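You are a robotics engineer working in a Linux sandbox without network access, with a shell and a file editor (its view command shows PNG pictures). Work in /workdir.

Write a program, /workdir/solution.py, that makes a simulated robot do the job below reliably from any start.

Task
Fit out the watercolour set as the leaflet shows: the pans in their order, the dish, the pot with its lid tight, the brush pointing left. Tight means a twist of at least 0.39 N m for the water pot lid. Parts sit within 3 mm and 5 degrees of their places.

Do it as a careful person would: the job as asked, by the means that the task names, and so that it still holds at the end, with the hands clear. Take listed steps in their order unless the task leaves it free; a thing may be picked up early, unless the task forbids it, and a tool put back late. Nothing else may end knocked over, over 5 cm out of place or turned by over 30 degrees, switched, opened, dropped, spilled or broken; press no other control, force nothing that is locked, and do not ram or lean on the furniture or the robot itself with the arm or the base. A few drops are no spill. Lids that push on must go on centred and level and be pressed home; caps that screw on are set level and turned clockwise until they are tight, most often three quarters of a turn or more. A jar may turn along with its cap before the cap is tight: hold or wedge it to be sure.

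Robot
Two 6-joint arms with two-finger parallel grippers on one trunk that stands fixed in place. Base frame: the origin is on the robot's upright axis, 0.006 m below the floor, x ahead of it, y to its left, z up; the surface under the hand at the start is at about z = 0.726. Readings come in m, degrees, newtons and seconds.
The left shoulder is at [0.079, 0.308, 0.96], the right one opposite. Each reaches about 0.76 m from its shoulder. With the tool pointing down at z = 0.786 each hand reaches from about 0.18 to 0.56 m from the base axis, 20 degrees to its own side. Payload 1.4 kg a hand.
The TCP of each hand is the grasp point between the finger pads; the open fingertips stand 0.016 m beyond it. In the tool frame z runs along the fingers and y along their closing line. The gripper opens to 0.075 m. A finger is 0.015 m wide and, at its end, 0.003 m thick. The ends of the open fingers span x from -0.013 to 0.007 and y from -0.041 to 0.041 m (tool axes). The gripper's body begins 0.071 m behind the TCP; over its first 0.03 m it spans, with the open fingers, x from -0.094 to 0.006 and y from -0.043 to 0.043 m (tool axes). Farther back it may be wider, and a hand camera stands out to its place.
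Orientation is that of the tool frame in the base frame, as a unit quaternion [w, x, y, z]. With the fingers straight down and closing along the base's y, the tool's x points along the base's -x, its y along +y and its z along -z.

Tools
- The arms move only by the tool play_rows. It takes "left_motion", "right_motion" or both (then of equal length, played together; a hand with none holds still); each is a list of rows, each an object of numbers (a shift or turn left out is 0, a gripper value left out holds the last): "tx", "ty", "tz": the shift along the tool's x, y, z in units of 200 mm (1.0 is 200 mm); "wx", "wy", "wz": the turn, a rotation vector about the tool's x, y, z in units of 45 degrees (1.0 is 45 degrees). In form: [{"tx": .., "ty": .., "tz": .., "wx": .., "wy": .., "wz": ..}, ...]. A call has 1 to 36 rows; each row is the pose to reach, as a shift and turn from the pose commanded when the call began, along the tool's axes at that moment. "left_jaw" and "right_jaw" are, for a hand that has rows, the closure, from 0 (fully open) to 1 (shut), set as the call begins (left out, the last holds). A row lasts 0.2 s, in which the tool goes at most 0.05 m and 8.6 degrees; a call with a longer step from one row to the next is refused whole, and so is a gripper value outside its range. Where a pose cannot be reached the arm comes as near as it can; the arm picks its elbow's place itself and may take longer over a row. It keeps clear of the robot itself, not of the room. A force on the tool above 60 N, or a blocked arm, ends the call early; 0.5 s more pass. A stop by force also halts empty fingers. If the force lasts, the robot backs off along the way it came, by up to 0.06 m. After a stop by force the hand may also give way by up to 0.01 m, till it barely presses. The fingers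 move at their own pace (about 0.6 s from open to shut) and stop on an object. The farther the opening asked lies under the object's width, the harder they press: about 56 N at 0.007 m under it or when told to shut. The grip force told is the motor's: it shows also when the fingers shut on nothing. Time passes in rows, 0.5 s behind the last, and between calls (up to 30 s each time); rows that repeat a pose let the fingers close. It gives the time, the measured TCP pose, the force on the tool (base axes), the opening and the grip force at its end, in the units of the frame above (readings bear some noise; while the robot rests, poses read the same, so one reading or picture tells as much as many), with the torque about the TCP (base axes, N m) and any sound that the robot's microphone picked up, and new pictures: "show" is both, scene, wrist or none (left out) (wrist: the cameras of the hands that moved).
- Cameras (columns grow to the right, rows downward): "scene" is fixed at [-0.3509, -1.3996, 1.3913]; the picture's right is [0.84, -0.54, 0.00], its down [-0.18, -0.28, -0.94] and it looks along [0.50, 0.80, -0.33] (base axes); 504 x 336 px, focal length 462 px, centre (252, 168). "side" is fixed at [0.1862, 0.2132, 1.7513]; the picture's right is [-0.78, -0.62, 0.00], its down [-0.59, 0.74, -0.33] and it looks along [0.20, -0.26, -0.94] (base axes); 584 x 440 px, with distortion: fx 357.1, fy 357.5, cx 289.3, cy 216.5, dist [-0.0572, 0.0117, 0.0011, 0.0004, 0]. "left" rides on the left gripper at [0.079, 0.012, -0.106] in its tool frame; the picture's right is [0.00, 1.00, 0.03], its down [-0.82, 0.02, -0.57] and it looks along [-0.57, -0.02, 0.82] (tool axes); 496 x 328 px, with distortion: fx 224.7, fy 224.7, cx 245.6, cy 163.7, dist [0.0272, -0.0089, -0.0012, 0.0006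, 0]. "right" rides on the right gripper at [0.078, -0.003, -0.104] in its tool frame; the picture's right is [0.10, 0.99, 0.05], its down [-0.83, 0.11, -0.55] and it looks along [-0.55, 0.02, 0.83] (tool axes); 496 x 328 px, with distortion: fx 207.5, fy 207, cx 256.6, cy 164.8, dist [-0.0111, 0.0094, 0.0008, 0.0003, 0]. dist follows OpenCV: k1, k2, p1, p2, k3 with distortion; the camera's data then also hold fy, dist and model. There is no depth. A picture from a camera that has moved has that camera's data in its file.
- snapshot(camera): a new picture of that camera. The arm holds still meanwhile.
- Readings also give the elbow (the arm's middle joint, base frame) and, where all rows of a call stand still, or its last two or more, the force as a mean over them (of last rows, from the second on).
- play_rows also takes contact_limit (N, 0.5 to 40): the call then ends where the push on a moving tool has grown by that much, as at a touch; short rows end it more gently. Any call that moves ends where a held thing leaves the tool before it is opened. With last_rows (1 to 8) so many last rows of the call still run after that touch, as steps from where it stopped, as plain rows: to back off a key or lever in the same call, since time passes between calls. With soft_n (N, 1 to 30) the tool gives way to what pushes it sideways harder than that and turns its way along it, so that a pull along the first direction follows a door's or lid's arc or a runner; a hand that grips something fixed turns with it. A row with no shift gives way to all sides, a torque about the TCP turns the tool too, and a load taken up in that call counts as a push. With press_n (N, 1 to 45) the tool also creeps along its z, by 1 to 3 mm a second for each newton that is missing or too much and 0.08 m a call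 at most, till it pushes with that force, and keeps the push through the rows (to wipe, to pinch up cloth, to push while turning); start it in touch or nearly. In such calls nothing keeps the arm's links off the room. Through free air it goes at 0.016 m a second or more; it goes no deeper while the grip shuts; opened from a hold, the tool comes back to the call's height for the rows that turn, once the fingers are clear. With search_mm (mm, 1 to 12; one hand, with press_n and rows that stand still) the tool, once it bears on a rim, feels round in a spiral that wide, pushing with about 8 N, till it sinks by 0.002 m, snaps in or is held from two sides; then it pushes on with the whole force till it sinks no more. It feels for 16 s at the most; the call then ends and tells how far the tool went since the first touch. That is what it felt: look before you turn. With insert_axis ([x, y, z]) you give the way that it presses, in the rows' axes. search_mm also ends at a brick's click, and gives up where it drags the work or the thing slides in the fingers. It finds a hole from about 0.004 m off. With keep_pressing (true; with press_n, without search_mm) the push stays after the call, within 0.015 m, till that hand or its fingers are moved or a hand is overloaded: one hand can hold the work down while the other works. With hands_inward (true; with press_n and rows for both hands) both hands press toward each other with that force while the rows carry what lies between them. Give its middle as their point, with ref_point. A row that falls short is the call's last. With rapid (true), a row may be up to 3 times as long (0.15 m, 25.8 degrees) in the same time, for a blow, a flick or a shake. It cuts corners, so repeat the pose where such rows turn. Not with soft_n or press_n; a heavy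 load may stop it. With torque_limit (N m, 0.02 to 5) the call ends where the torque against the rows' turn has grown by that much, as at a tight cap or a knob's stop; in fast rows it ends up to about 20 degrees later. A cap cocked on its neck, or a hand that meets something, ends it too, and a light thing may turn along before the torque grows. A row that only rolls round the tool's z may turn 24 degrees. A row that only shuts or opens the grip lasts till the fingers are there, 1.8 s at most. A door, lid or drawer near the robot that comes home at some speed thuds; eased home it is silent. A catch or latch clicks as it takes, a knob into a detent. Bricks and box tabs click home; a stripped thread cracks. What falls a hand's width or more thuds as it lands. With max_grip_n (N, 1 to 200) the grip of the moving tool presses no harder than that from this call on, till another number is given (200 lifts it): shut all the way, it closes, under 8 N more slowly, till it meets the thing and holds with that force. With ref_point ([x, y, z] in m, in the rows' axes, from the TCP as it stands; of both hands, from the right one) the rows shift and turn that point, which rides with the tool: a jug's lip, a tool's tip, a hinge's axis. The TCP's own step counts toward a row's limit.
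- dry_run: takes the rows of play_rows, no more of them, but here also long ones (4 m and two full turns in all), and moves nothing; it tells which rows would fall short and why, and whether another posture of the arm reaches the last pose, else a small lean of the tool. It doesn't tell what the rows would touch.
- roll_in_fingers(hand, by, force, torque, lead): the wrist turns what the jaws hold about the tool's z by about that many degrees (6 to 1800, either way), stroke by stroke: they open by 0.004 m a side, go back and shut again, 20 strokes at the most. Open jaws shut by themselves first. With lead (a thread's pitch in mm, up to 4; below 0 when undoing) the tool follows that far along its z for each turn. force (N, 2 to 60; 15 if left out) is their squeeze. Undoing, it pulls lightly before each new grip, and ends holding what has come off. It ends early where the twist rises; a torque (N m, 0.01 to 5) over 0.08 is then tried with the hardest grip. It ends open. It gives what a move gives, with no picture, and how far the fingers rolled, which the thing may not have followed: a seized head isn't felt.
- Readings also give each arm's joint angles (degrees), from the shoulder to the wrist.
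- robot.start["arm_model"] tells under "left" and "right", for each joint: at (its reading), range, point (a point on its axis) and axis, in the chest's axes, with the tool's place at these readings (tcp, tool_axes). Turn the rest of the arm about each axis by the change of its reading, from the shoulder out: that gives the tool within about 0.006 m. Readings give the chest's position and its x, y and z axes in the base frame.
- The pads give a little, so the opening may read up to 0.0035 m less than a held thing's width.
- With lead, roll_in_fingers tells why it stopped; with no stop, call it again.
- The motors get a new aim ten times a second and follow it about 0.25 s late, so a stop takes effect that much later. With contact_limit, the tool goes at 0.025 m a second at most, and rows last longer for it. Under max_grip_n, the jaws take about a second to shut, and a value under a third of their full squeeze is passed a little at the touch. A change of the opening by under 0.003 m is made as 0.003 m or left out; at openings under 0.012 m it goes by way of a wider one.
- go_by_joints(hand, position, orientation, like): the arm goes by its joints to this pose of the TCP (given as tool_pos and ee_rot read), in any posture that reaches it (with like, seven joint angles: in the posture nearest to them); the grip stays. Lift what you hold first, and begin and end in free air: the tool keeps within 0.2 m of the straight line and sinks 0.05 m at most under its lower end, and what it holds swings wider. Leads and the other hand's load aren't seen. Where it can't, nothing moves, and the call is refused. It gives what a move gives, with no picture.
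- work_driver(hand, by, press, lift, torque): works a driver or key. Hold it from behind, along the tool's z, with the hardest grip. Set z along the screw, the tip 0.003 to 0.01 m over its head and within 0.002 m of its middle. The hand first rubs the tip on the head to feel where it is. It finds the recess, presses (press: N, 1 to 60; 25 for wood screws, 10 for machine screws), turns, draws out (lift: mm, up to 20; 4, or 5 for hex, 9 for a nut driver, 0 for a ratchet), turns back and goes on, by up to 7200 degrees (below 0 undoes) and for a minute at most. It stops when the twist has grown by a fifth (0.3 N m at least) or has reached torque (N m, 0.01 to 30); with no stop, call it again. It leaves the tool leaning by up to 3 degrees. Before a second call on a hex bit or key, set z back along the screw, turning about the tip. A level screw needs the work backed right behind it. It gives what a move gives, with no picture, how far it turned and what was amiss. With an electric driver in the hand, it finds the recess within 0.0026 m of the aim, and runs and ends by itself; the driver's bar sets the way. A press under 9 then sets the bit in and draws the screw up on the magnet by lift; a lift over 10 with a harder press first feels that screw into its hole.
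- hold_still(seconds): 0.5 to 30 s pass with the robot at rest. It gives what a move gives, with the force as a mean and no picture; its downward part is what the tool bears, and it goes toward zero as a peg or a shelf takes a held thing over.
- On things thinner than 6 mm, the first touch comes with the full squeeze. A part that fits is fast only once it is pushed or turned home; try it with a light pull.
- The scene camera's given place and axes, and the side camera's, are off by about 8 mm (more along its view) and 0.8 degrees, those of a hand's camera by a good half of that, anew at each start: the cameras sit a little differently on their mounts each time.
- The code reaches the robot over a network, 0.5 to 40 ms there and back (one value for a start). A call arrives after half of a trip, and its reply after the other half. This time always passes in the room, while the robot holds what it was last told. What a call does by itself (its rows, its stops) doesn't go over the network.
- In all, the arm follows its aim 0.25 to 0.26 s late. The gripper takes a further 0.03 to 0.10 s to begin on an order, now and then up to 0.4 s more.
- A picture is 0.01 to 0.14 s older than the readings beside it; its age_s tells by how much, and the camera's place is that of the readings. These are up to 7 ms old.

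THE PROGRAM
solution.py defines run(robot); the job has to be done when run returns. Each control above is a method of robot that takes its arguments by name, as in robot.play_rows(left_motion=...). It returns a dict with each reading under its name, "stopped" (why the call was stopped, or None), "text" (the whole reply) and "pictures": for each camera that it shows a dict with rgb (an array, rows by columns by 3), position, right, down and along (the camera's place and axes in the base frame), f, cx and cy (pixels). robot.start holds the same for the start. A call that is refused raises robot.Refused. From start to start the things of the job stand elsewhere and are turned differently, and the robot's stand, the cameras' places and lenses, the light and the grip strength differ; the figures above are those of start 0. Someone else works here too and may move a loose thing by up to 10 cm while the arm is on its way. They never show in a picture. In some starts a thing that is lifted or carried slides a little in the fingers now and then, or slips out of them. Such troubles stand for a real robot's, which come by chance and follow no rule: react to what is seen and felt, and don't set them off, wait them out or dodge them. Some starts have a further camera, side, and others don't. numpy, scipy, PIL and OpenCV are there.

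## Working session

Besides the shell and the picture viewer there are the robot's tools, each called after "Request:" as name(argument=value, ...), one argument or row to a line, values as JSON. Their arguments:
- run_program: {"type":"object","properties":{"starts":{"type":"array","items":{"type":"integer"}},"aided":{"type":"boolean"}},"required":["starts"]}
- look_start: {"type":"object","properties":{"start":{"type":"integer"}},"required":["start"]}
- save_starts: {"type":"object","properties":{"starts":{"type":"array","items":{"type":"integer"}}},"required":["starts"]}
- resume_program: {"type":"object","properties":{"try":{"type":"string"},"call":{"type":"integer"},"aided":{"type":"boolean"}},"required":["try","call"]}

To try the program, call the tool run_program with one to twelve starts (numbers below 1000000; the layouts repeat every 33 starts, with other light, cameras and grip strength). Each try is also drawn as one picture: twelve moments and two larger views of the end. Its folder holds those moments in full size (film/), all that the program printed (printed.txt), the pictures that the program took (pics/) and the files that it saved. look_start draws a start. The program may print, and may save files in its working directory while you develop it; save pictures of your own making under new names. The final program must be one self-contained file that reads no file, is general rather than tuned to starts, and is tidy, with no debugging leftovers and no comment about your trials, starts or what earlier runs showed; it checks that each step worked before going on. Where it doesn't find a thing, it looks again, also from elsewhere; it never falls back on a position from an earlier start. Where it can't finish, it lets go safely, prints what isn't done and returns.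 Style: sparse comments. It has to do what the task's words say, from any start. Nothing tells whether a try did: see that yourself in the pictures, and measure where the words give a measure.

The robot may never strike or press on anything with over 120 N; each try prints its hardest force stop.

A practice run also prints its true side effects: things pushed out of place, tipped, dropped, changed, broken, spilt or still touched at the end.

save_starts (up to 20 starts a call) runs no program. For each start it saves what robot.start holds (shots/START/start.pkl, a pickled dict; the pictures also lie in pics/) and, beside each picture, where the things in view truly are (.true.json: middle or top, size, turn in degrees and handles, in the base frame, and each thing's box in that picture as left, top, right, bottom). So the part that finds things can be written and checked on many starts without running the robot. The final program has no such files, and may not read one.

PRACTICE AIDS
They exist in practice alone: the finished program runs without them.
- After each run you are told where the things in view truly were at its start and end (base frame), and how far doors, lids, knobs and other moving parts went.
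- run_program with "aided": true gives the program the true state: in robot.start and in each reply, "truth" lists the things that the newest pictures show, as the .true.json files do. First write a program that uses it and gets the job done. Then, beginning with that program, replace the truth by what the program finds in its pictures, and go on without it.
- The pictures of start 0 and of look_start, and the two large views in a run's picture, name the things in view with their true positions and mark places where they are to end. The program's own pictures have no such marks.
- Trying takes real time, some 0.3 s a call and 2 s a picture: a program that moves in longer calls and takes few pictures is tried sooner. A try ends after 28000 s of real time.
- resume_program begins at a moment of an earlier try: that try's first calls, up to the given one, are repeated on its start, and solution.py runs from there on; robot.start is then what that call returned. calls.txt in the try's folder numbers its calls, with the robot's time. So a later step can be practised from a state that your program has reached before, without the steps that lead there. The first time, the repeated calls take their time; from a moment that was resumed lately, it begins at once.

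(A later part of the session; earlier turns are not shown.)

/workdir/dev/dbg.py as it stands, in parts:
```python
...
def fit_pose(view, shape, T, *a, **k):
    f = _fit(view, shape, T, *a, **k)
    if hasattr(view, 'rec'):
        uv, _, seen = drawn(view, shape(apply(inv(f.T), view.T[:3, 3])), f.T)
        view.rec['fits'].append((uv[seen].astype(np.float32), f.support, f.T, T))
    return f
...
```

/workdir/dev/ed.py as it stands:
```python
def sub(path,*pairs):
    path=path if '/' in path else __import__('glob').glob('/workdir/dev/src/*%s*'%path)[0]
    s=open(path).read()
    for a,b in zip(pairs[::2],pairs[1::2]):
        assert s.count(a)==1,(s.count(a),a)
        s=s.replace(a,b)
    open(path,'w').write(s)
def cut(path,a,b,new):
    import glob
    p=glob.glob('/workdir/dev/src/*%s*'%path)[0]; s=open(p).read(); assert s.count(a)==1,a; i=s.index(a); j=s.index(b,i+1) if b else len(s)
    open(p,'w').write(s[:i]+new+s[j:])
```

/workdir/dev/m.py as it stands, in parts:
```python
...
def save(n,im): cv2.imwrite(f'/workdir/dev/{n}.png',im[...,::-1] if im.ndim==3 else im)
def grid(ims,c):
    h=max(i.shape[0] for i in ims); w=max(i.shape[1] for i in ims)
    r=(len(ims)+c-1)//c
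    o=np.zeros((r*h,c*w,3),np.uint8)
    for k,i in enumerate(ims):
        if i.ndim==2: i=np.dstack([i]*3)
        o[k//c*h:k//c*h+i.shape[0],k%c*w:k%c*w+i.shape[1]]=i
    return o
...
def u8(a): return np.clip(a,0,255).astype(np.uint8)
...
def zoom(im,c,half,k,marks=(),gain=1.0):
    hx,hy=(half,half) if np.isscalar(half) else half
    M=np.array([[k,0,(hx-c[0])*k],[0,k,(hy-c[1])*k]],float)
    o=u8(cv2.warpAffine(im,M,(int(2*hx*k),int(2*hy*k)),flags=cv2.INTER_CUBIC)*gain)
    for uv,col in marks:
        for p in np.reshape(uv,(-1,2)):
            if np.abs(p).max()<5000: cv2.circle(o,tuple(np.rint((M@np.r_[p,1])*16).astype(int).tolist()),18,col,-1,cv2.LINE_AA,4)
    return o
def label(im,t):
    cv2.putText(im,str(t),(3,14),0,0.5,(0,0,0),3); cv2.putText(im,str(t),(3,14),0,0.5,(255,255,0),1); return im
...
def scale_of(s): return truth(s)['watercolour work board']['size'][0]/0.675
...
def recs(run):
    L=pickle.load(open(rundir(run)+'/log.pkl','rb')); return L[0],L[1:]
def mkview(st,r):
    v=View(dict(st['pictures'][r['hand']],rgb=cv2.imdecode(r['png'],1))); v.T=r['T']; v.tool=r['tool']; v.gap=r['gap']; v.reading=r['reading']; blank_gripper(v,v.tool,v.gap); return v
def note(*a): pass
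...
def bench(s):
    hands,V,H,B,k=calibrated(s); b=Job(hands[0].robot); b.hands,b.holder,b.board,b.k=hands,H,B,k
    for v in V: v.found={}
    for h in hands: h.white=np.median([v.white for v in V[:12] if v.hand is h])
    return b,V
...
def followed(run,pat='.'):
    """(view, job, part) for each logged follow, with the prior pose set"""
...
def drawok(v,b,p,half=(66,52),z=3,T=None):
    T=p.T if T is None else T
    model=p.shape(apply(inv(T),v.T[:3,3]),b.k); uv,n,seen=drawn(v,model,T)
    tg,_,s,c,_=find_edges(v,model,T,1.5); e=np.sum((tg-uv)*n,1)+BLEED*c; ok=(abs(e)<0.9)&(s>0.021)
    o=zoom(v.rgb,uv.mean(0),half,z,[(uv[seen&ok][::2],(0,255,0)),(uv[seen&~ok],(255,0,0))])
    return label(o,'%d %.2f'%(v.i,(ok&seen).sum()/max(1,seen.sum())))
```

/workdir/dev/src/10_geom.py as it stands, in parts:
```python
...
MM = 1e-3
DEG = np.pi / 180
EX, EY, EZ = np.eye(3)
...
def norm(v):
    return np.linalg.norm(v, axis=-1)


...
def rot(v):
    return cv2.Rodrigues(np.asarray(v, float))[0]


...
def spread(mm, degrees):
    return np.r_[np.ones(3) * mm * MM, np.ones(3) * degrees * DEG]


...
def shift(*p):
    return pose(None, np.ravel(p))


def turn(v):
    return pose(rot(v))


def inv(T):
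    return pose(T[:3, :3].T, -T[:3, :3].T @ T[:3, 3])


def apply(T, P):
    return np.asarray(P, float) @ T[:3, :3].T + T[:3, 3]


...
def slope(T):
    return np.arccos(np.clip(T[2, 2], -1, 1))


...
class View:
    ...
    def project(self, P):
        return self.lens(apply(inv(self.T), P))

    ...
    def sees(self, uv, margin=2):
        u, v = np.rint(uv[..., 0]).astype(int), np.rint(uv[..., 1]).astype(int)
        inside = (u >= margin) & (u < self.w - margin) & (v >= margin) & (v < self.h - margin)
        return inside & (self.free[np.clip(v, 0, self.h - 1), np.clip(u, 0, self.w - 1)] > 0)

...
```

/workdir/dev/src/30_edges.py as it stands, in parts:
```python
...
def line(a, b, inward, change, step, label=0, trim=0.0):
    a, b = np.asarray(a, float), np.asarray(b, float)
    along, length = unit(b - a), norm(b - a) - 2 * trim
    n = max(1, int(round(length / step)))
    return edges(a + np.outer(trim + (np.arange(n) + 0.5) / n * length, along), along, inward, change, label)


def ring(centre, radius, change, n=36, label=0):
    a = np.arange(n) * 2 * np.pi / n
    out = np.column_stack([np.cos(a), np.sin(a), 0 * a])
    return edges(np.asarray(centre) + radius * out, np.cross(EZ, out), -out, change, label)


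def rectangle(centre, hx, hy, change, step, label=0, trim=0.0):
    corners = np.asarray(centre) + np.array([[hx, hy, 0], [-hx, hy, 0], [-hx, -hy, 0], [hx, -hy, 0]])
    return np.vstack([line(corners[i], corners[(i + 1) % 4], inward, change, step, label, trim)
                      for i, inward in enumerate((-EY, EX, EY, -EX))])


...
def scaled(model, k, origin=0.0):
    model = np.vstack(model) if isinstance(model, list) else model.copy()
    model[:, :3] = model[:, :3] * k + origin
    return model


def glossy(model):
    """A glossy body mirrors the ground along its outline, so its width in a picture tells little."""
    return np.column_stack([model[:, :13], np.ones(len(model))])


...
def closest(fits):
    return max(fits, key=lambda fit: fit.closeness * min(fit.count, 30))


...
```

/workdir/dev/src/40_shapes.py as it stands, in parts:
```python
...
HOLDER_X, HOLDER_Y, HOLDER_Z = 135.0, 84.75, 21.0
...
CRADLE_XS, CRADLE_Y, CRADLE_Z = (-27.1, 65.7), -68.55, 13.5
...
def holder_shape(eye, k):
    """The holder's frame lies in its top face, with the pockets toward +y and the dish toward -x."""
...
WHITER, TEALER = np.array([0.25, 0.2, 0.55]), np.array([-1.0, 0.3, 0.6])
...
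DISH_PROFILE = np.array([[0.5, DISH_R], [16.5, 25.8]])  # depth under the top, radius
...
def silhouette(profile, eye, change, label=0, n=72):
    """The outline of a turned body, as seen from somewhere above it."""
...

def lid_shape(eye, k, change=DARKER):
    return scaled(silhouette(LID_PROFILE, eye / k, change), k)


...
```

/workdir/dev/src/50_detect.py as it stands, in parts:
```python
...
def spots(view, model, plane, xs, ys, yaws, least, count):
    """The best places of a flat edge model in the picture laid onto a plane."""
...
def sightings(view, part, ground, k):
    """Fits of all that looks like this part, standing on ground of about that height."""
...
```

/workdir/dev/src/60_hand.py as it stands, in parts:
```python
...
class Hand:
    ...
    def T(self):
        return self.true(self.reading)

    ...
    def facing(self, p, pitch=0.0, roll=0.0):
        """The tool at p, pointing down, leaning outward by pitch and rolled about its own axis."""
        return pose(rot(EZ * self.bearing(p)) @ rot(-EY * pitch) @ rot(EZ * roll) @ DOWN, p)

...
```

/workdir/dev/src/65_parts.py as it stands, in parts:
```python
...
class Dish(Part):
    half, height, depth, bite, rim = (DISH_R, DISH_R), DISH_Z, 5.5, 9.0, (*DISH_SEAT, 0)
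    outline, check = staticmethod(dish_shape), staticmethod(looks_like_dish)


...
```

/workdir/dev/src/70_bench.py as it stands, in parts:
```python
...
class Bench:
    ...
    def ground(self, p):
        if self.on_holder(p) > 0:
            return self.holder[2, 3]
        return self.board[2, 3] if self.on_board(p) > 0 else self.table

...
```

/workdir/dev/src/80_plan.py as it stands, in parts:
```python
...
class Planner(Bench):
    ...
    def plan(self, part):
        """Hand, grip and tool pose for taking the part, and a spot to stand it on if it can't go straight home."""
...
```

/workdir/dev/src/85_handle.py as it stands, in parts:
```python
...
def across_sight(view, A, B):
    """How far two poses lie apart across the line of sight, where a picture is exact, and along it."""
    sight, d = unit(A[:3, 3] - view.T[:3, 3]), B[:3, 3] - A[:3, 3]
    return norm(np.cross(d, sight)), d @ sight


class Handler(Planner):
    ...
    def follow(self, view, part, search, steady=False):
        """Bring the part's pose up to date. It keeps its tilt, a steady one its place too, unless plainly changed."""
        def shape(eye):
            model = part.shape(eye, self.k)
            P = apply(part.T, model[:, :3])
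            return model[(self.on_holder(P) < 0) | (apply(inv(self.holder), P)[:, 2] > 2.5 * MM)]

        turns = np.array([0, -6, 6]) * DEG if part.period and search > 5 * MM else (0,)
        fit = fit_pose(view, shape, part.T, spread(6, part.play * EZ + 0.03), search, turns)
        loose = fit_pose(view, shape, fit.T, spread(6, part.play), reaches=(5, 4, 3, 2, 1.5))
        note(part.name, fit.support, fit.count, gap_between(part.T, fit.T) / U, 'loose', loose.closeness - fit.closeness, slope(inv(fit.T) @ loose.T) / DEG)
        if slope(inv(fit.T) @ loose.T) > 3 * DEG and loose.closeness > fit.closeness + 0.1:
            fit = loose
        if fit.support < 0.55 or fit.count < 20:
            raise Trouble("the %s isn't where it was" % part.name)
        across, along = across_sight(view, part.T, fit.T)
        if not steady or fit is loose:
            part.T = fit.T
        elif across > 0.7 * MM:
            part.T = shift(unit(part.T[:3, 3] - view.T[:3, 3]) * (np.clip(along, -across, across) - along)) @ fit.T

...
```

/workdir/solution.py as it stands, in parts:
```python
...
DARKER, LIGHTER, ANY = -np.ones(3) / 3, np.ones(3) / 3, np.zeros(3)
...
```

View /workdir/dev/a.png

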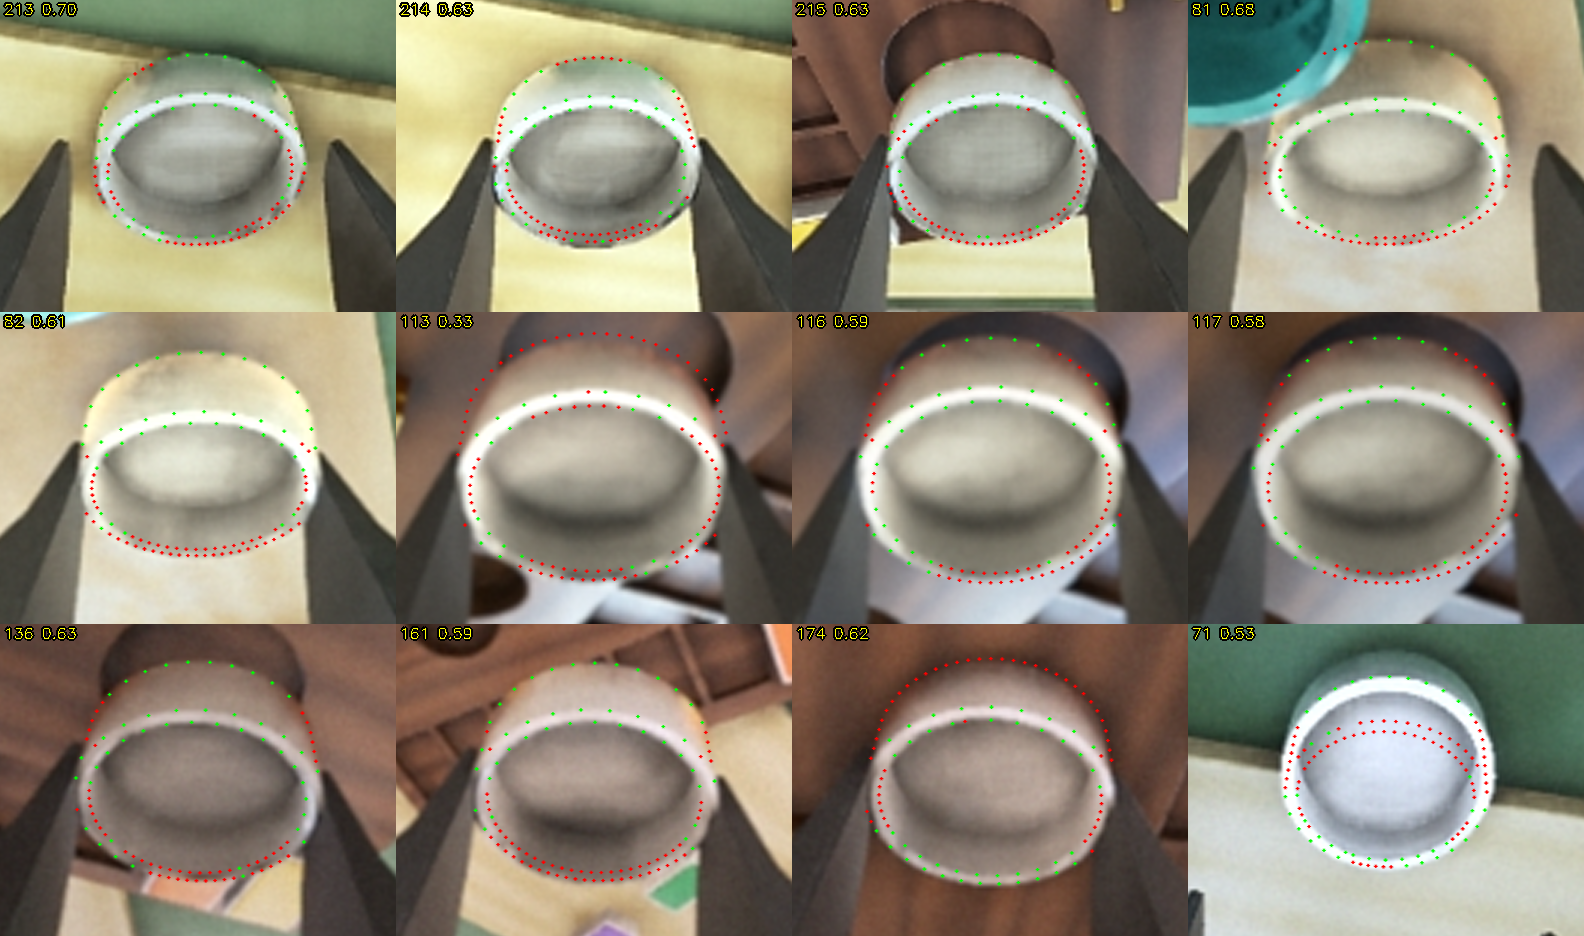

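```bash
cd /workdir/dev; python3 - <<'EOF'
from ed import *
sub('40_shapes','''def lid_shape(eye''','''def shaded_dish_shape(eye, k):
    """Under the gripper the far side of the lip turns grey, and the wall mirrors the ground."""
    inner, outer = ring((0, 0, -0.5), 22.9, -WHITER, 72), ring((0, 0, -0.5), 25.9, WHITER, 72)
    wall, body = facing(outer, eye / k), silhouette(DISH_PROFILE, eye / k, ANY, 1, 48)
    outer[wall < -0.15, 9:12] = ANY
    return scaled([inner[(wall > -0.15) | (np.arange(72) % 4 == 0)], outer, glossy(body[body[:, 2] < -8])], k)


def lid_shape(eye''')
sub('65_parts','''    outline, check = staticmethod(dish_shape), staticmethod(looks_like_dish)''','''    outline, shape, check = staticmethod(dish_shape), staticmethod(shaded_dish_shape), staticmethod(looks_like_dish)''')
sub('85_handle','''        note(part.name, fit.support''','''        if loose.support < 0.72:
            tilts = np.vstack([ring((0, 0, 0), a * DEG, ANY, n)[:, :3] for a, n in ((15, 6), (30, 10))]) * (part.play > 1)
            loose = closest([loose] + [fit_pose(view, shape, part.T @ turn(v), spread(6, part.play / 2), 0.01) for v in tilts])
        note(part.name, fit.support''')
EOF
cat > t.py <<'EOF'
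from m import *
import m,time
o=[];S={};t=time.time()
for s in (0,1,3,6,10):
    for v,b,p in followed('021_start%d'%s,'dish|pot|lid|pan'):
        T0=p.T; N=[]; m.note=lambda *a:N.append(a); ok=1
        try: b.follow(v,p,8*MM)
        except Trouble: ok=0
        S.setdefault(p.name[-3:],[]).append((v.old,N[0][1],*across_sight(v,v.oldT,p.T)))
        if not ok or slope(inv(T0)@p.T)>2*DEG:
            print(s,v.i,p.name,int(v.held),ok,v.old,'%.2f gain %.2f slope %.1f -> %.1f'%(N[0][1],N[0][5],slope(T0)/DEG,slope(p.T)/DEG),(np.array(across_sight(v,T0,p.T))*1000).round(1))
            if len(o)<24 and not (s==6 and v.i>80) and not (s==0 and 111<v.i<132): o.append(drawok(v,b,p,z=2))
for n,a in S.items(): print(n,len(a),np.percentile(np.array(a)*[1,1,1000,1000],[5,50,95],axis=0).T.round(2).tolist())
save('a',grid(o,6)); print(time.time()-t)
EOF
python3 t.py
```

```text
0 108 orange pan 0 1 1.0 1.00 gain 0.14 slope 3.5 -> 0.5 [ 3.8 -2.8]
0 109 dish 0 1 0.611 0.71 gain 0.12 slope 0.0 -> 6.0 [ 2.  -4.8]
0 110 dish 0 1 0.543 0.61 gain 0.20 slope 0.0 -> 8.5 [ 3.6 -4.8]
0 116 dish 0 1 0.563 0.64 gain 0.20 slope 0.0 -> 9.1 [ 4.4 -3. ]
0 117 dish 0 1 0.43 0.51 gain 0.33 slope 0.0 -> 10.3 [ 4.4 -4.1]
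0 118 dish 0 1 0.517 0.66 gain 0.16 slope 8.4 -> 11.2 [ 3.5 -8.2]
0 124 dish 0 1 0.563 0.70 gain 0.38 slope 0.0 -> 14.7 [ 3.6 -4.7]
0 125 dish 0 1 0.424 0.55 gain 0.35 slope 0.0 -> 15.5 [ 3.6 -5.1]
0 126 dish 0 1 0.539 0.65 gain 0.18 slope 8.7 -> 10.9 [ 4.1 -8.2]
0 131 dish 0 1 0.664 0.77 gain 0.32 slope 0.0 -> 15.8 [ 2.6 -7.1]
1 103 pot 1 1 0.374 0.42 gain 0.23 slope 3.4 -> 14.3 [3.9 7.4]
1 105 pot 1 1 0.434 0.45 gain 0.24 slope 9.7 -> 24.6 [4.2 8.6]
1 107 pot 1 0 0.41 0.41 gain 0.12 slope 0.4 -> 0.4 [0. 0.]
1 108 pot 0 0 0.938 0.22 gain 0.15 slope 0.0 -> 0.0 [0. 0.]
1 175 closed pot 0 1 0.864 0.86 gain 0.14 slope 3.8 -> 4.5 [2.2 2.2]
3 70 orange pan 1 1 0.933 0.93 gain 0.21 slope 5.6 -> 8.7 [ 0.1 -1.7]
3 80 orange pan 1 1 0.972 0.98 gain 0.15 slope 6.0 -> 8.9 [0.4 0.6]
3 91 orange pan 1 1 0.99 0.99 gain 0.15 slope 6.2 -> 8.4 [ 0.3 -2.4]
3 110 orange pan 1 1 0.943 0.96 gain 0.17 slope 5.9 -> 7.8 [ 0.3 -2.1]
3 123 orange pan 1 1 1.0 1.00 gain 0.10 slope 2.9 -> 3.9 [0.3 0.4]
3 124 orange pan 1 1 0.962 0.95 gain 0.13 slope 5.6 -> 6.6 [ 0.3 -2.7]
3 143 orange pan 1 1 0.981 0.98 gain 0.13 slope 5.6 -> 7.2 [ 0.2 -2.3]
3 159 orange pan 1 1 1.0 1.00 gain 0.19 slope 3.0 -> 5.0 [0.3 0.2]
3 160 orange pan 1 1 0.981 0.98 gain 0.16 slope 5.8 -> 7.7 [ 0.3 -1.9]
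3 179 orange pan 1 1 0.971 0.97 gain 0.20 slope 5.9 -> 8.6 [ 0.2 -1.9]
3 194 orange pan 1 1 1.0 1.00 gain 0.16 slope 2.1 -> 4.2 [0.3 0.1]
3 195 orange pan 1 1 0.99 0.99 gain 0.15 slope 5.7 -> 7.2 [ 0.3 -2.3]
3 253 lid 1 1 0.73 0.74 gain 0.11 slope 2.5 -> 10.7 [ 1.2 -7.6]
3 254 lid 1 1 0.644 0.69 gain 0.16 slope 5.6 -> 11.9 [1.6 6.8]
6 71 dish 0 1 0.539 0.62 gain 0.22 slope 0.0 -> 9.3 [ 1.6 -5.5]
6 76 dish 0 1 0.529 0.64 gain 0.20 slope 0.0 -> 9.3 [ 2. -4.]
6 86 dish 0 1 0.373 0.52 gain 0.38 slope 0.0 -> 15.2 [ 2.9 -8.1]
6 91 dish 0 1 0.516 0.71 gain 0.12 slope 0.0 -> 9.5 [ 1.7 -4.2]
6 96 dish 0 1 0.523 0.63 gain 0.20 slope 0.0 -> 9.1 [ 2.1 -4.5]
6 101 dish 0 1 0.497 0.57 gain 0.46 slope 0.0 -> 14.6 [ 3.2 -6.9]
6 106 dish 0 1 0.484 0.68 gain 0.12 slope 0.0 -> 9.6 [ 2.  -3.7]
6 117 pot 1 1 0.385 0.54 gain 0.35 slope 0.7 -> 10.7 [ 2.8 -2. ]
6 131 closed pot 0 1 0.876 0.90 gain 0.11 slope 0.4 -> 2.9 [1.2 2.5]
10 96 dish 1 1 0.64 0.73 gain 0.19 slope 3.6 -> 0.3 [4.3 2.7]
10 97 dish 1 1 0.596 0.69 gain 0.30 slope 4.1 -> 0.9 [0.2 4.6]
10 113 dish 1 1 0.353 0.50 gain 0.26 slope 3.3 -> 7.3 [2.4 1. ]
10 125 pot 1 1 0.485 0.49 gain 0.47 slope 0.3 -> 5.9 [ 3.9 -1.6]
pan 329 [[0.91, 1.0, 1.0], [0.91, 1.0, 1.0], [0.0, 0.0, 0.03], [-1.24, -0.76, 0.16]]
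ish 115 [[0.49, 0.75, 0.96], [0.62, 0.84, 0.96], [0.03, 0.14, 5.93], [-7.38, -1.27, 1.05]]
pot 223 [[0.65, 0.85, 0.96], [0.69, 0.87, 0.98], [0.0, 0.02, 0.26], [-1.92, -0.43, 0.12]]
lid 85 [[0.7, 0.84, 0.95], [0.72, 0.84, 0.95], [0.0, 0.01, 0.14], [-1.39, -0.49, 0.32]]
37.68989419937134
```

View /workdir/dev/a.png

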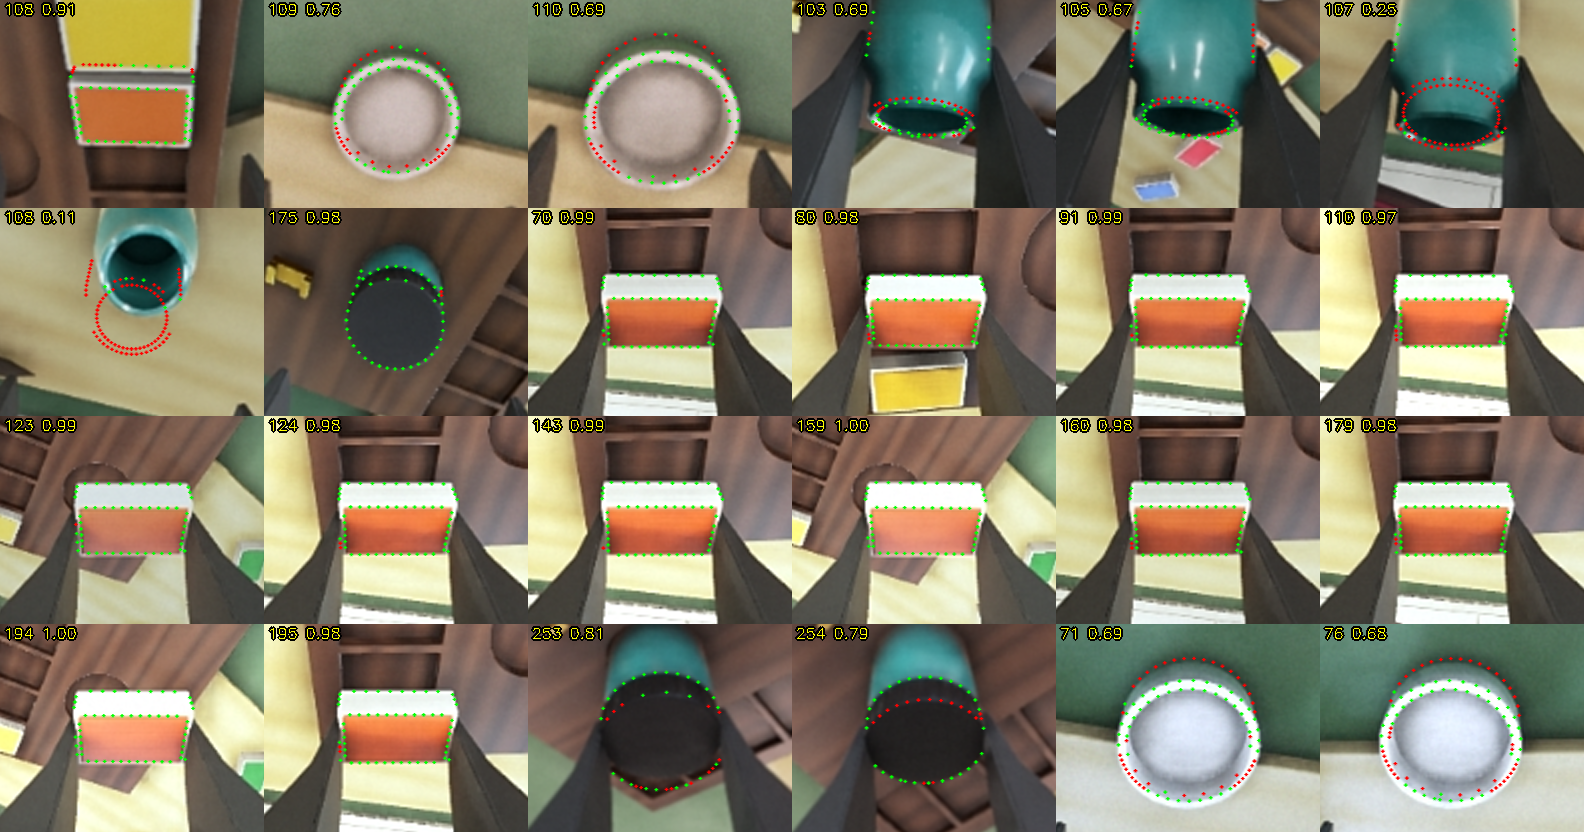

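```bash
cd /workdir/dev; python3 - <<'EOF'
from ed import *
sub('85_handle','if loose.support < 0.72:','if fit.support < 0.78:','fit.closeness + 0.1:','fit.closeness + 0.16:')
EOF
python3 t.py | cut -c1-90 | grep -v "^0 1[12][0-9]\|^6 [89]"; cat > t3.py <<'EOF'
from m import *
o=[]
for s in (0,1,3,6,10):
    A=list(followed('021_start%d'%s,'brush')); print(s,' '.join('%d%s:%.2f'%(v.i,'h'*int(v.held),v.old) for v,b,p in A[:22]))
    for v,b,p in [A[i] for i in (0,2,4,7) if i<len(A)]: o.append(drawok(v,b,p,(150,130),1.3,T=v.oldT))
save('b',grid(o,4))
EOF
python3 t3.py
```

```text
0 109 dish 0 1 0.611 0.71 gain 0.32 slope 0.0 -> 15.8 [ 2.7 -6.4]
0 131 dish 0 1 0.664 0.77 gain 0.32 slope 0.0 -> 15.8 [ 2.6 -7.1]
1 103 pot 1 1 0.374 0.42 gain 0.23 slope 3.4 -> 14.3 [3.9 7.4]
1 105 pot 1 1 0.434 0.45 gain 0.24 slope 9.7 -> 24.6 [4.2 8.6]
1 107 pot 1 0 0.41 0.41 gain 0.12 slope 0.4 -> 0.4 [0. 0.]
1 108 pot 0 0 0.938 0.22 gain 0.15 slope 0.0 -> 0.0 [0. 0.]
3 70 orange pan 1 1 0.933 0.93 gain 0.21 slope 5.6 -> 8.7 [ 0.1 -1.7]
3 110 orange pan 1 1 0.943 0.96 gain 0.17 slope 5.9 -> 7.8 [ 0.3 -2.1]
3 159 orange pan 1 1 1.0 1.00 gain 0.19 slope 3.0 -> 5.0 [0.3 0.2]
3 179 orange pan 1 1 0.971 0.97 gain 0.20 slope 5.9 -> 8.6 [ 0.2 -1.9]
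3 194 orange pan 1 1 1.0 1.00 gain 0.16 slope 2.1 -> 4.2 [0.3 0.1]
3 254 lid 1 1 0.644 0.69 gain 0.17 slope 5.6 -> 13.0 [1.4 6.2]
6 71 dish 0 1 0.539 0.62 gain 0.46 slope 0.0 -> 14.8 [ 2.1 -7.6]
6 76 dish 0 1 0.529 0.64 gain 0.46 slope 0.0 -> 15.0 [ 3.1 -6.5]
6 101 dish 0 1 0.497 0.57 gain 0.46 slope 0.0 -> 14.6 [ 3.2 -6.9]
6 106 dish 0 1 0.484 0.68 gain 0.36 slope 0.0 -> 15.1 [ 3.1 -6.8]
6 117 pot 1 1 0.385 0.54 gain 0.37 slope 0.7 -> 11.1 [ 2.8 -1.6]
10 96 dish 1 1 0.64 0.73 gain 0.19 slope 3.6 -> 0.3 [4.3 2.7]
10 97 dish 1 1 0.596 0.69 gain 0.30 slope 4.1 -> 0.9 [0.2 4.6]
10 113 dish 1 1 0.353 0.50 gain 0.26 slope 3.3 -> 7.3 [2.4 1. ]
10 125 pot 1 1 0.485 0.49 gain 0.49 slope 0.3 -> 6.0 [ 3.9 -1.5]
pan 329 [[0.91, 1.0, 1.0], [0.91, 1.0, 1.0], [0.0, 0.0, 0.02], [-1.23, -0.76, 0.16]]
ish 115 [[0.49, 0.75, 0.96], [0.62, 0.84, 0.96], [0.03, 0.14, 4.63], [-9.72, -1.28, 1.05]]
pot 223 [[0.65, 0.85, 0.96], [0.69, 0.87, 0.98], [0.0, 0.02, 0.25], [-1.92, -0.43, 0.11]]
lid 85 [[0.7, 0.84, 0.95], [0.72, 0.84, 0.95], [0.0, 0.01, 0.13], [-1.33, -0.49, 0.32]]
58.85290002822876
0 260:0.93 261:0.78 262:0.68 263h:0.70 264h:0.61 265h:0.52 267h:0.72 268h:0.64 269h:0.57 270h:0.54 272h:0.71 273:0.73 274:0.60 275:0.66 276:0.60 277:0.60 278:0.60 279:0.61 280:0.64 285:0.74 286:0.77 287:0.64
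1 215:0.92 216:0.93 217:0.98 218:0.95 219h:0.83 220h:0.66 221h:0.71 222h:0.65 223h:0.65 224h:0.71 225h:0.68 226h:0.65 227h:0.68 228h:0.66 229h:0.68 230h:0.66 231h:0.68 232h:0.66 233h:0.68 234h:0.63 235h:0.62 237h:0.78
3 305:1.00 306:0.95 307:0.92 308h:0.80 309h:0.73 310h:0.69 311h:0.66 312h:0.70 313:0.80 314:0.88 315:0.87 316:0.86 317:0.63 319:0.84 320:0.81 322:0.81 323:0.87 325:0.86 326:0.88 328:0.81 329:0.88 331:0.82
6 174:0.58 179:0.63 184:0.70 189:0.40 194:0.43 199:0.73 204:0.76 209:0.71
10 203:0.87 204:0.87 205:0.30 210:0.94 211:0.91 212:0.96 213:0.95 214:0.92 215:0.88 220:0.90 221:0.83 222:0.80 223:0.87 224:0.69 225:0.66 226:0.73 227:0.68 228:0.72 229h:0.59 230h:0.49 232h:0.52 234h:0.66
```

View /workdir/dev/b.png

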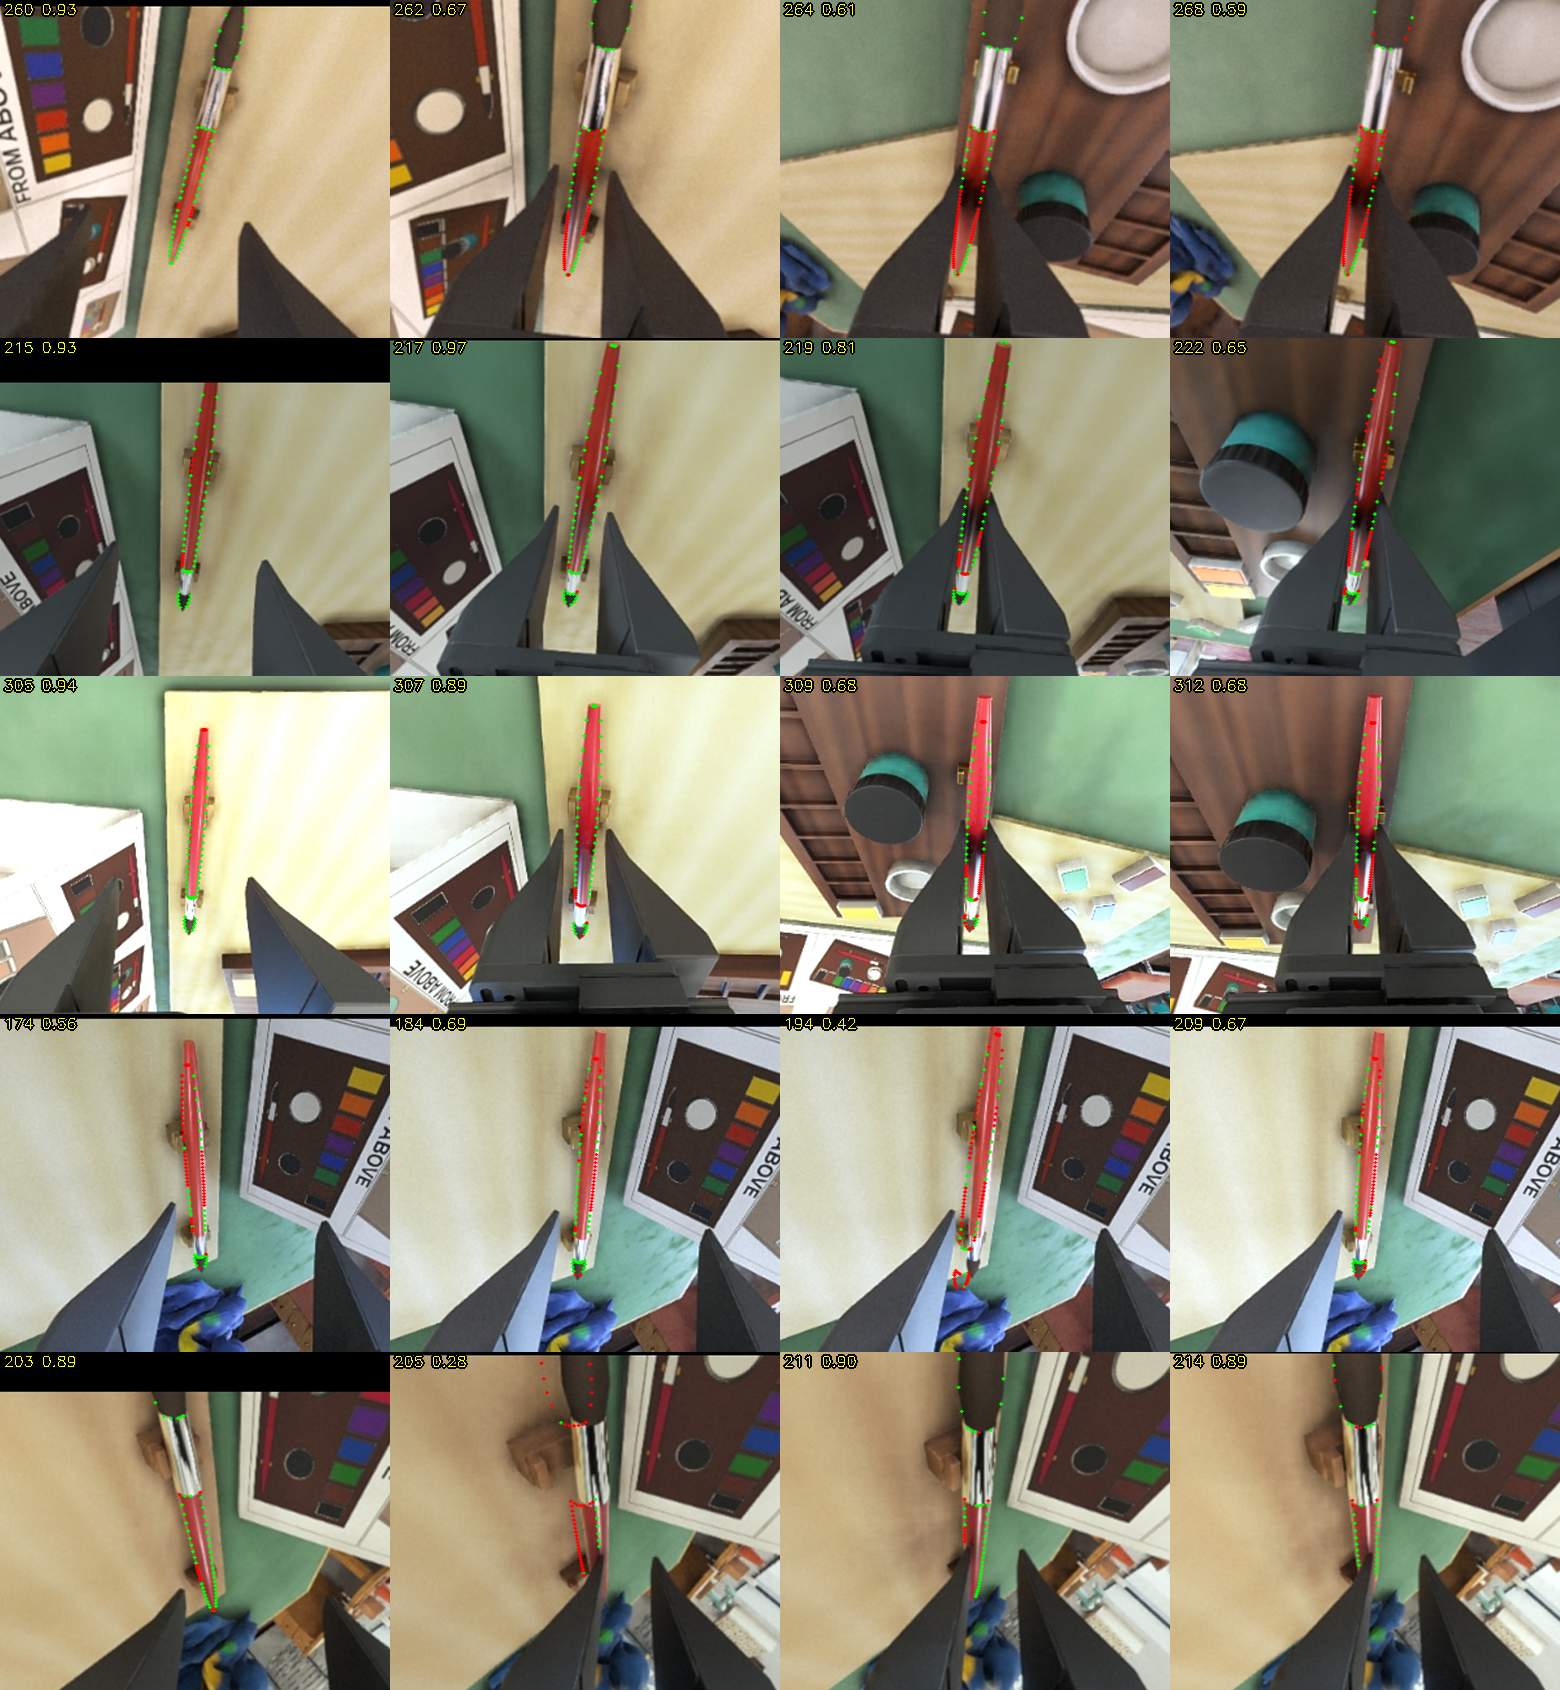

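```bash
cd /workdir/dev; cat > t3.py <<'EOF'
from m import *
o=[]
for s in (1,3,0):
    st,L=recs('021_start%d'%s); k=scale_of(s)*MM; C=[]
    for i,r in enumerate(L):
        for f in r['fits'][-1:]:
            if len(f[0])>130 and f[1]>0.85 and i>40 and i<{1:214,3:300,0:258}[s]:
                v=mkview(st,r)
                for x in CRADLE_XS:
                    T=f[2]@shift(np.array([x,CRADLE_Y,0])*k); e=apply(inv(T),v.T[:3,3])
                    if v.sees(v.project(T[:3,3]),25): C.append((abs(e[0])/norm(e)**2.5,e[2]/norm(e)**2.5,v,T,e))
    for key in (0,1):
        _,_,v,T,e=max(C,key=lambda c:c[key])
        P=np.array([(x,y,z) for x in (-3,3) for y in (-10,-6,6,10) for z in (0,13.5)])*k
        o.append(label(zoom(v.rgb,v.project(apply(T,[0,0,0.007])),26,7,[(v.project(apply(T,P)),(0,255,255))]),(e*1000).round()))
save('a',grid(o,3))
for s in (0,1,3,6,10):
    b,V=bench(s); Z=[]
    for v in V:
        for f in sightings(v,b.brush,b.table+6*MM,b.k): Z.append('%.1f(%.2f)'%((f.T[2,3]-b.board[2,3])/b.k,f.support))
    print(s,*Z)
EOF
time python3 t3.py
```

```text
0 14.7(0.83) 21.8(0.82) 18.1(0.84) 24.1(0.72) 20.6(0.72) 32.6(0.85) 18.9(0.94) 14.9(0.81) 18.3(0.95) 18.4(0.80) 18.7(0.95) 18.2(0.95) 16.2(0.96) 9.7(0.74) 16.1(0.96) 14.5(0.99) 14.4(0.99) 13.4(1.00) 13.3(1.00)
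1 14.5(0.99) 14.5(0.74) 13.6(0.75) 14.4(0.99) 9.6(0.98) 8.5(1.00) 9.4(1.00) 9.4(0.97) 9.5(0.96) 9.2(0.81) 9.2(0.95) 8.5(0.95) 8.3(0.80) 17.2(0.85) 17.2(0.79) 17.9(0.96) 17.9(0.96) 15.9(0.97) 15.7(0.97)
3 10.5(0.75) 12.4(1.00) 12.5(1.00) 9.0(0.75) 11.9(0.82) 12.3(0.85) 11.5(0.84) 11.0(0.82) 15.3(0.73) 9.5(1.00) 8.9(1.00) 14.8(0.72) 8.6(1.00) 11.8(0.72) 14.7(1.00) 14.6(1.00) 21.0(1.00) 20.8(1.00) 18.2(0.99) 15.3(0.99) 17.8(0.75) 15.2(0.99) 14.1(0.97) 13.3(0.96) 14.1(0.96)
6 8.6(0.91) 11.1(0.91) 11.5(0.92) 10.4(0.94) 10.7(0.93) 8.0(0.92) 20.4(0.73) 15.7(0.97) 12.8(0.97) 7.6(0.91) 7.4(0.91) 14.2(0.96) 14.2(0.96) 10.9(1.00) 11.6(1.00)
10 30.1(0.82) 17.1(0.99) 11.5(0.91) 9.9(0.90) 16.6(0.99) 8.1(0.78) -6.2(0.79)
real	2m19.006s
user	2m16.223s
sys	0m3.068s
```

View /workdir/dev/a.png

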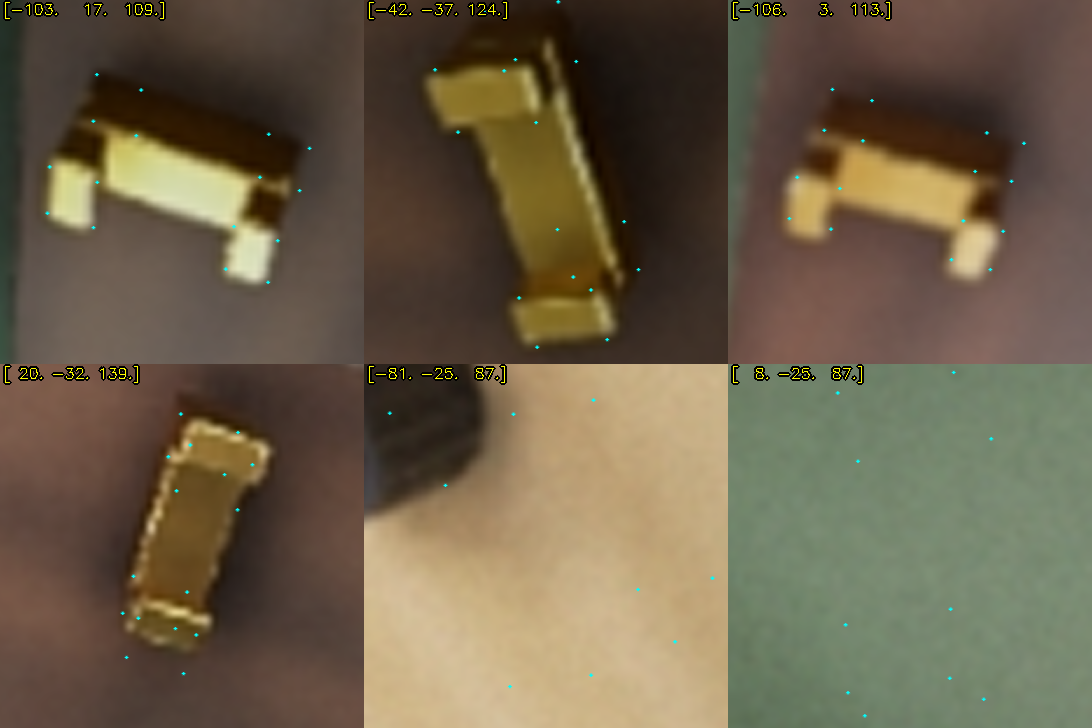

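```bash
cd /workdir/dev; ls ../runs/021_start3 ../start0 ../start0/pics; cat > t3.py <<'EOF'
from m import *
for s in (3,1,0):
    st,L=recs('021_start%d'%s); k=scale_of(s); last=None; n=0
    for i,r in enumerate(L):
        T={t['name']:t for t in r['reply'].get('truth') or []}
        if 'red paint brush' in T and 'walnut paint holder' in T:
            b,h=T['red paint brush'],T['walnut paint holder']
            d=rot(-EZ*h['yaw']*DEG)@(np.array(b['centre'])-h['centre'])*1000/k-[0,0,3.7]
            if (last is None or norm(d-last)>1.5) and abs(d[1])<90 and n<8: n+=1; print(s,i,d.round(1),b['yaw']-h['yaw'],b['tilt'],r['gap'],b['foot_top_z'],h['foot_top_z'])
            last=d
    print(L[-1]['reply'].keys())
EOF
python3 t3.py | cut -c1-300
```

```text
../runs/021_start3:
calls.txt
film
film.png
log.pkl
notes.txt
pics
printed.txt
solution.py

../start0:
pics

../start0/pics:
000_left.json
000_left.png
000_right.json
000_right.png
000_scene.json
000_scene.png
000_side.json
000_side.png
3 309 [ 22.3 -68.8  44.7] 1.0 8 0.0102 [0.786, 0.799] [0.728, 0.762]
3 310 [ 28.6 -66.   29.3] 0.0 8 0.0102 [0.77, 0.783] [0.728, 0.762]
3 312 [ 28.6 -68.   14.8] 0.0 8 0.0102 [0.757, 0.77] [0.728, 0.762]
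3 313 [ 28.2 -69.1  13.8] 0.0 0 0.0747 [0.756, 0.767] [0.728, 0.762]
dict_keys(['stopped', 'time', 'left_tool_pos', 'left_ee_rot', 'left_contact_force', 'left_mean force', 'left_ft_torque', 'left_finger_gap', 'left_finger_force', 'left_joint angles', 'left_elbow', 'right_tool_pos', 'right_ee_rot', 'right_contact_force', 'right_mean force', 'right_ft_torque', 'right_f
1 220 [ 19.4 -72.6  40.3] 1.0 1 0.0099 [0.781, 0.794] [0.722, 0.768]
1 221 [ 19.4 -70.6  20.8] 0.0 2 0.0099 [0.763, 0.776] [0.722, 0.768]
1 222 [ 18.4 -68.5  20.8] 0.0 2 0.0099 [0.763, 0.776] [0.722, 0.768]
1 223 [ 18.4 -69.5   7.6] 0.0 3 0.0099 [0.751, 0.763] [0.722, 0.77]
1 224 [ 19.4 -72.6  17.8] 0.0 4 0.0099 [0.76, 0.773] [0.722, 0.768]
1 225 [ 17.4 -70.6  18.8] 0.0 3 0.0099 [0.761, 0.773] [0.722, 0.768]
1 226 [ 16.4 -69.5  21.9] 0.0 3 0.0099 [0.764, 0.776] [0.722, 0.768]
1 227 [ 18.4 -71.6  21.9] 1.0 3 0.0099 [0.764, 0.776] [0.722, 0.768]
dict_keys(['stopped', 'time', 'left_tool_pos', 'left_ee_rot', 'left_contact_force', 'left_mean force', 'left_ft_torque', 'left_finger_gap', 'left_finger_force', 'left_joint angles', 'left_elbow', 'right_tool_pos', 'right_ee_rot', 'right_contact_force', 'right_mean force', 'right_ft_torque', 'right_f
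0 264 [ 17.3 -67.2  41. ] 1.0 9 0.01 [0.788, 0.802] [0.735, 0.768]
0 265 [ 17.9 -68.1  25.4] 1.0 9 0.01 [0.774, 0.787] [0.735, 0.768]
0 266 [-11.6 -13.  149.2] 57.0 18 0.01 [0.885, 0.913] [0.735, 0.768]
0 268 [ 13.1 -66.2  42.1] 1.0 2 0.01 [0.789, 0.804] [0.735, 0.768]
0 269 [ 19.1 -66.2  25.4] 0.0 1 0.01 [0.774, 0.786] [0.735, 0.768]
0 271 [-12.8 -15.  145. ] 57.0 18 0.01 [0.879, 0.911] [0.735, 0.768]
dict_keys(['stopped', 'time', 'left_tool_pos', 'left_ee_rot', 'left_contact_force', 'left_mean force', 'left_ft_torque', 'left_finger_gap', 'left_finger_force', 'left_joint angles', 'left_elbow', 'right_tool_pos', 'right_ee_rot', 'right_contact_force', 'right_mean force', 'right_ft_torque', 'right_f
```

```bash
cd /workdir/dev; cat > t3.py <<'EOF'
from m import *
o=[]
for s,I in ((6,(174,184,209)),(0,(260,))):
    st,L=recs('021_start%d'%s); b,V=bench(s)
    for i in I:
        v=mkview(st,L[i]); best=None
        xs, ys = np.arange(-0.3, 0.42, 2.5 * MM), np.arange(-0.03, 0.3, 2.5 * MM)
        for k in (0.36*MM,0.33*MM,0.39*MM):
            frame=scaled(rectangle((0,0,0),HOLDER_X,HOLDER_Y,DARKER,9,0,6),k)
            for T in spots(v,frame,b.sheet,xs,ys,np.array([-4,0,4])*DEG,0.4,4):
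                f=fit_pose(v,lambda e:frame,T,np.r_[[20*MM]*3,[8*DEG]*3],reaches=(8,5,3,2,1.5))
                if best is None or f.count>best[0].count: best=f,k,len(frame)
        if best is None: continue
        f,k,n=best; print(s,i,f.count,n)
        xs,ys=np.arange(-140,140,0.2),np.arange(90,-90,-0.2)
        im=u8(v.plan(f.T,xs*k,ys*k)[0]*1.6).copy()
        for x in (19.3-96.4,19.3-65.5,19.3-34.4,19.3+96.4,*CRADLE_XS): cv2.line(im,(int((x+140)*5),700),(int((x+140)*5),740),(0,255,255),1)
        M=holder_shape(EZ,1)
        for p in M[M[:,12]<21,:3]: cv2.circle(im,(int((p[0]+140)*5),int((90-p[1])*5)),2,(0,255,0),-1)
        o.append(im[350:])
save('a',grid(o[:2],1))
EOF
python3 t3.py
```

```text
6 174 94 94
6 184 93 94
6 209 93 94
0 260 72 94
```

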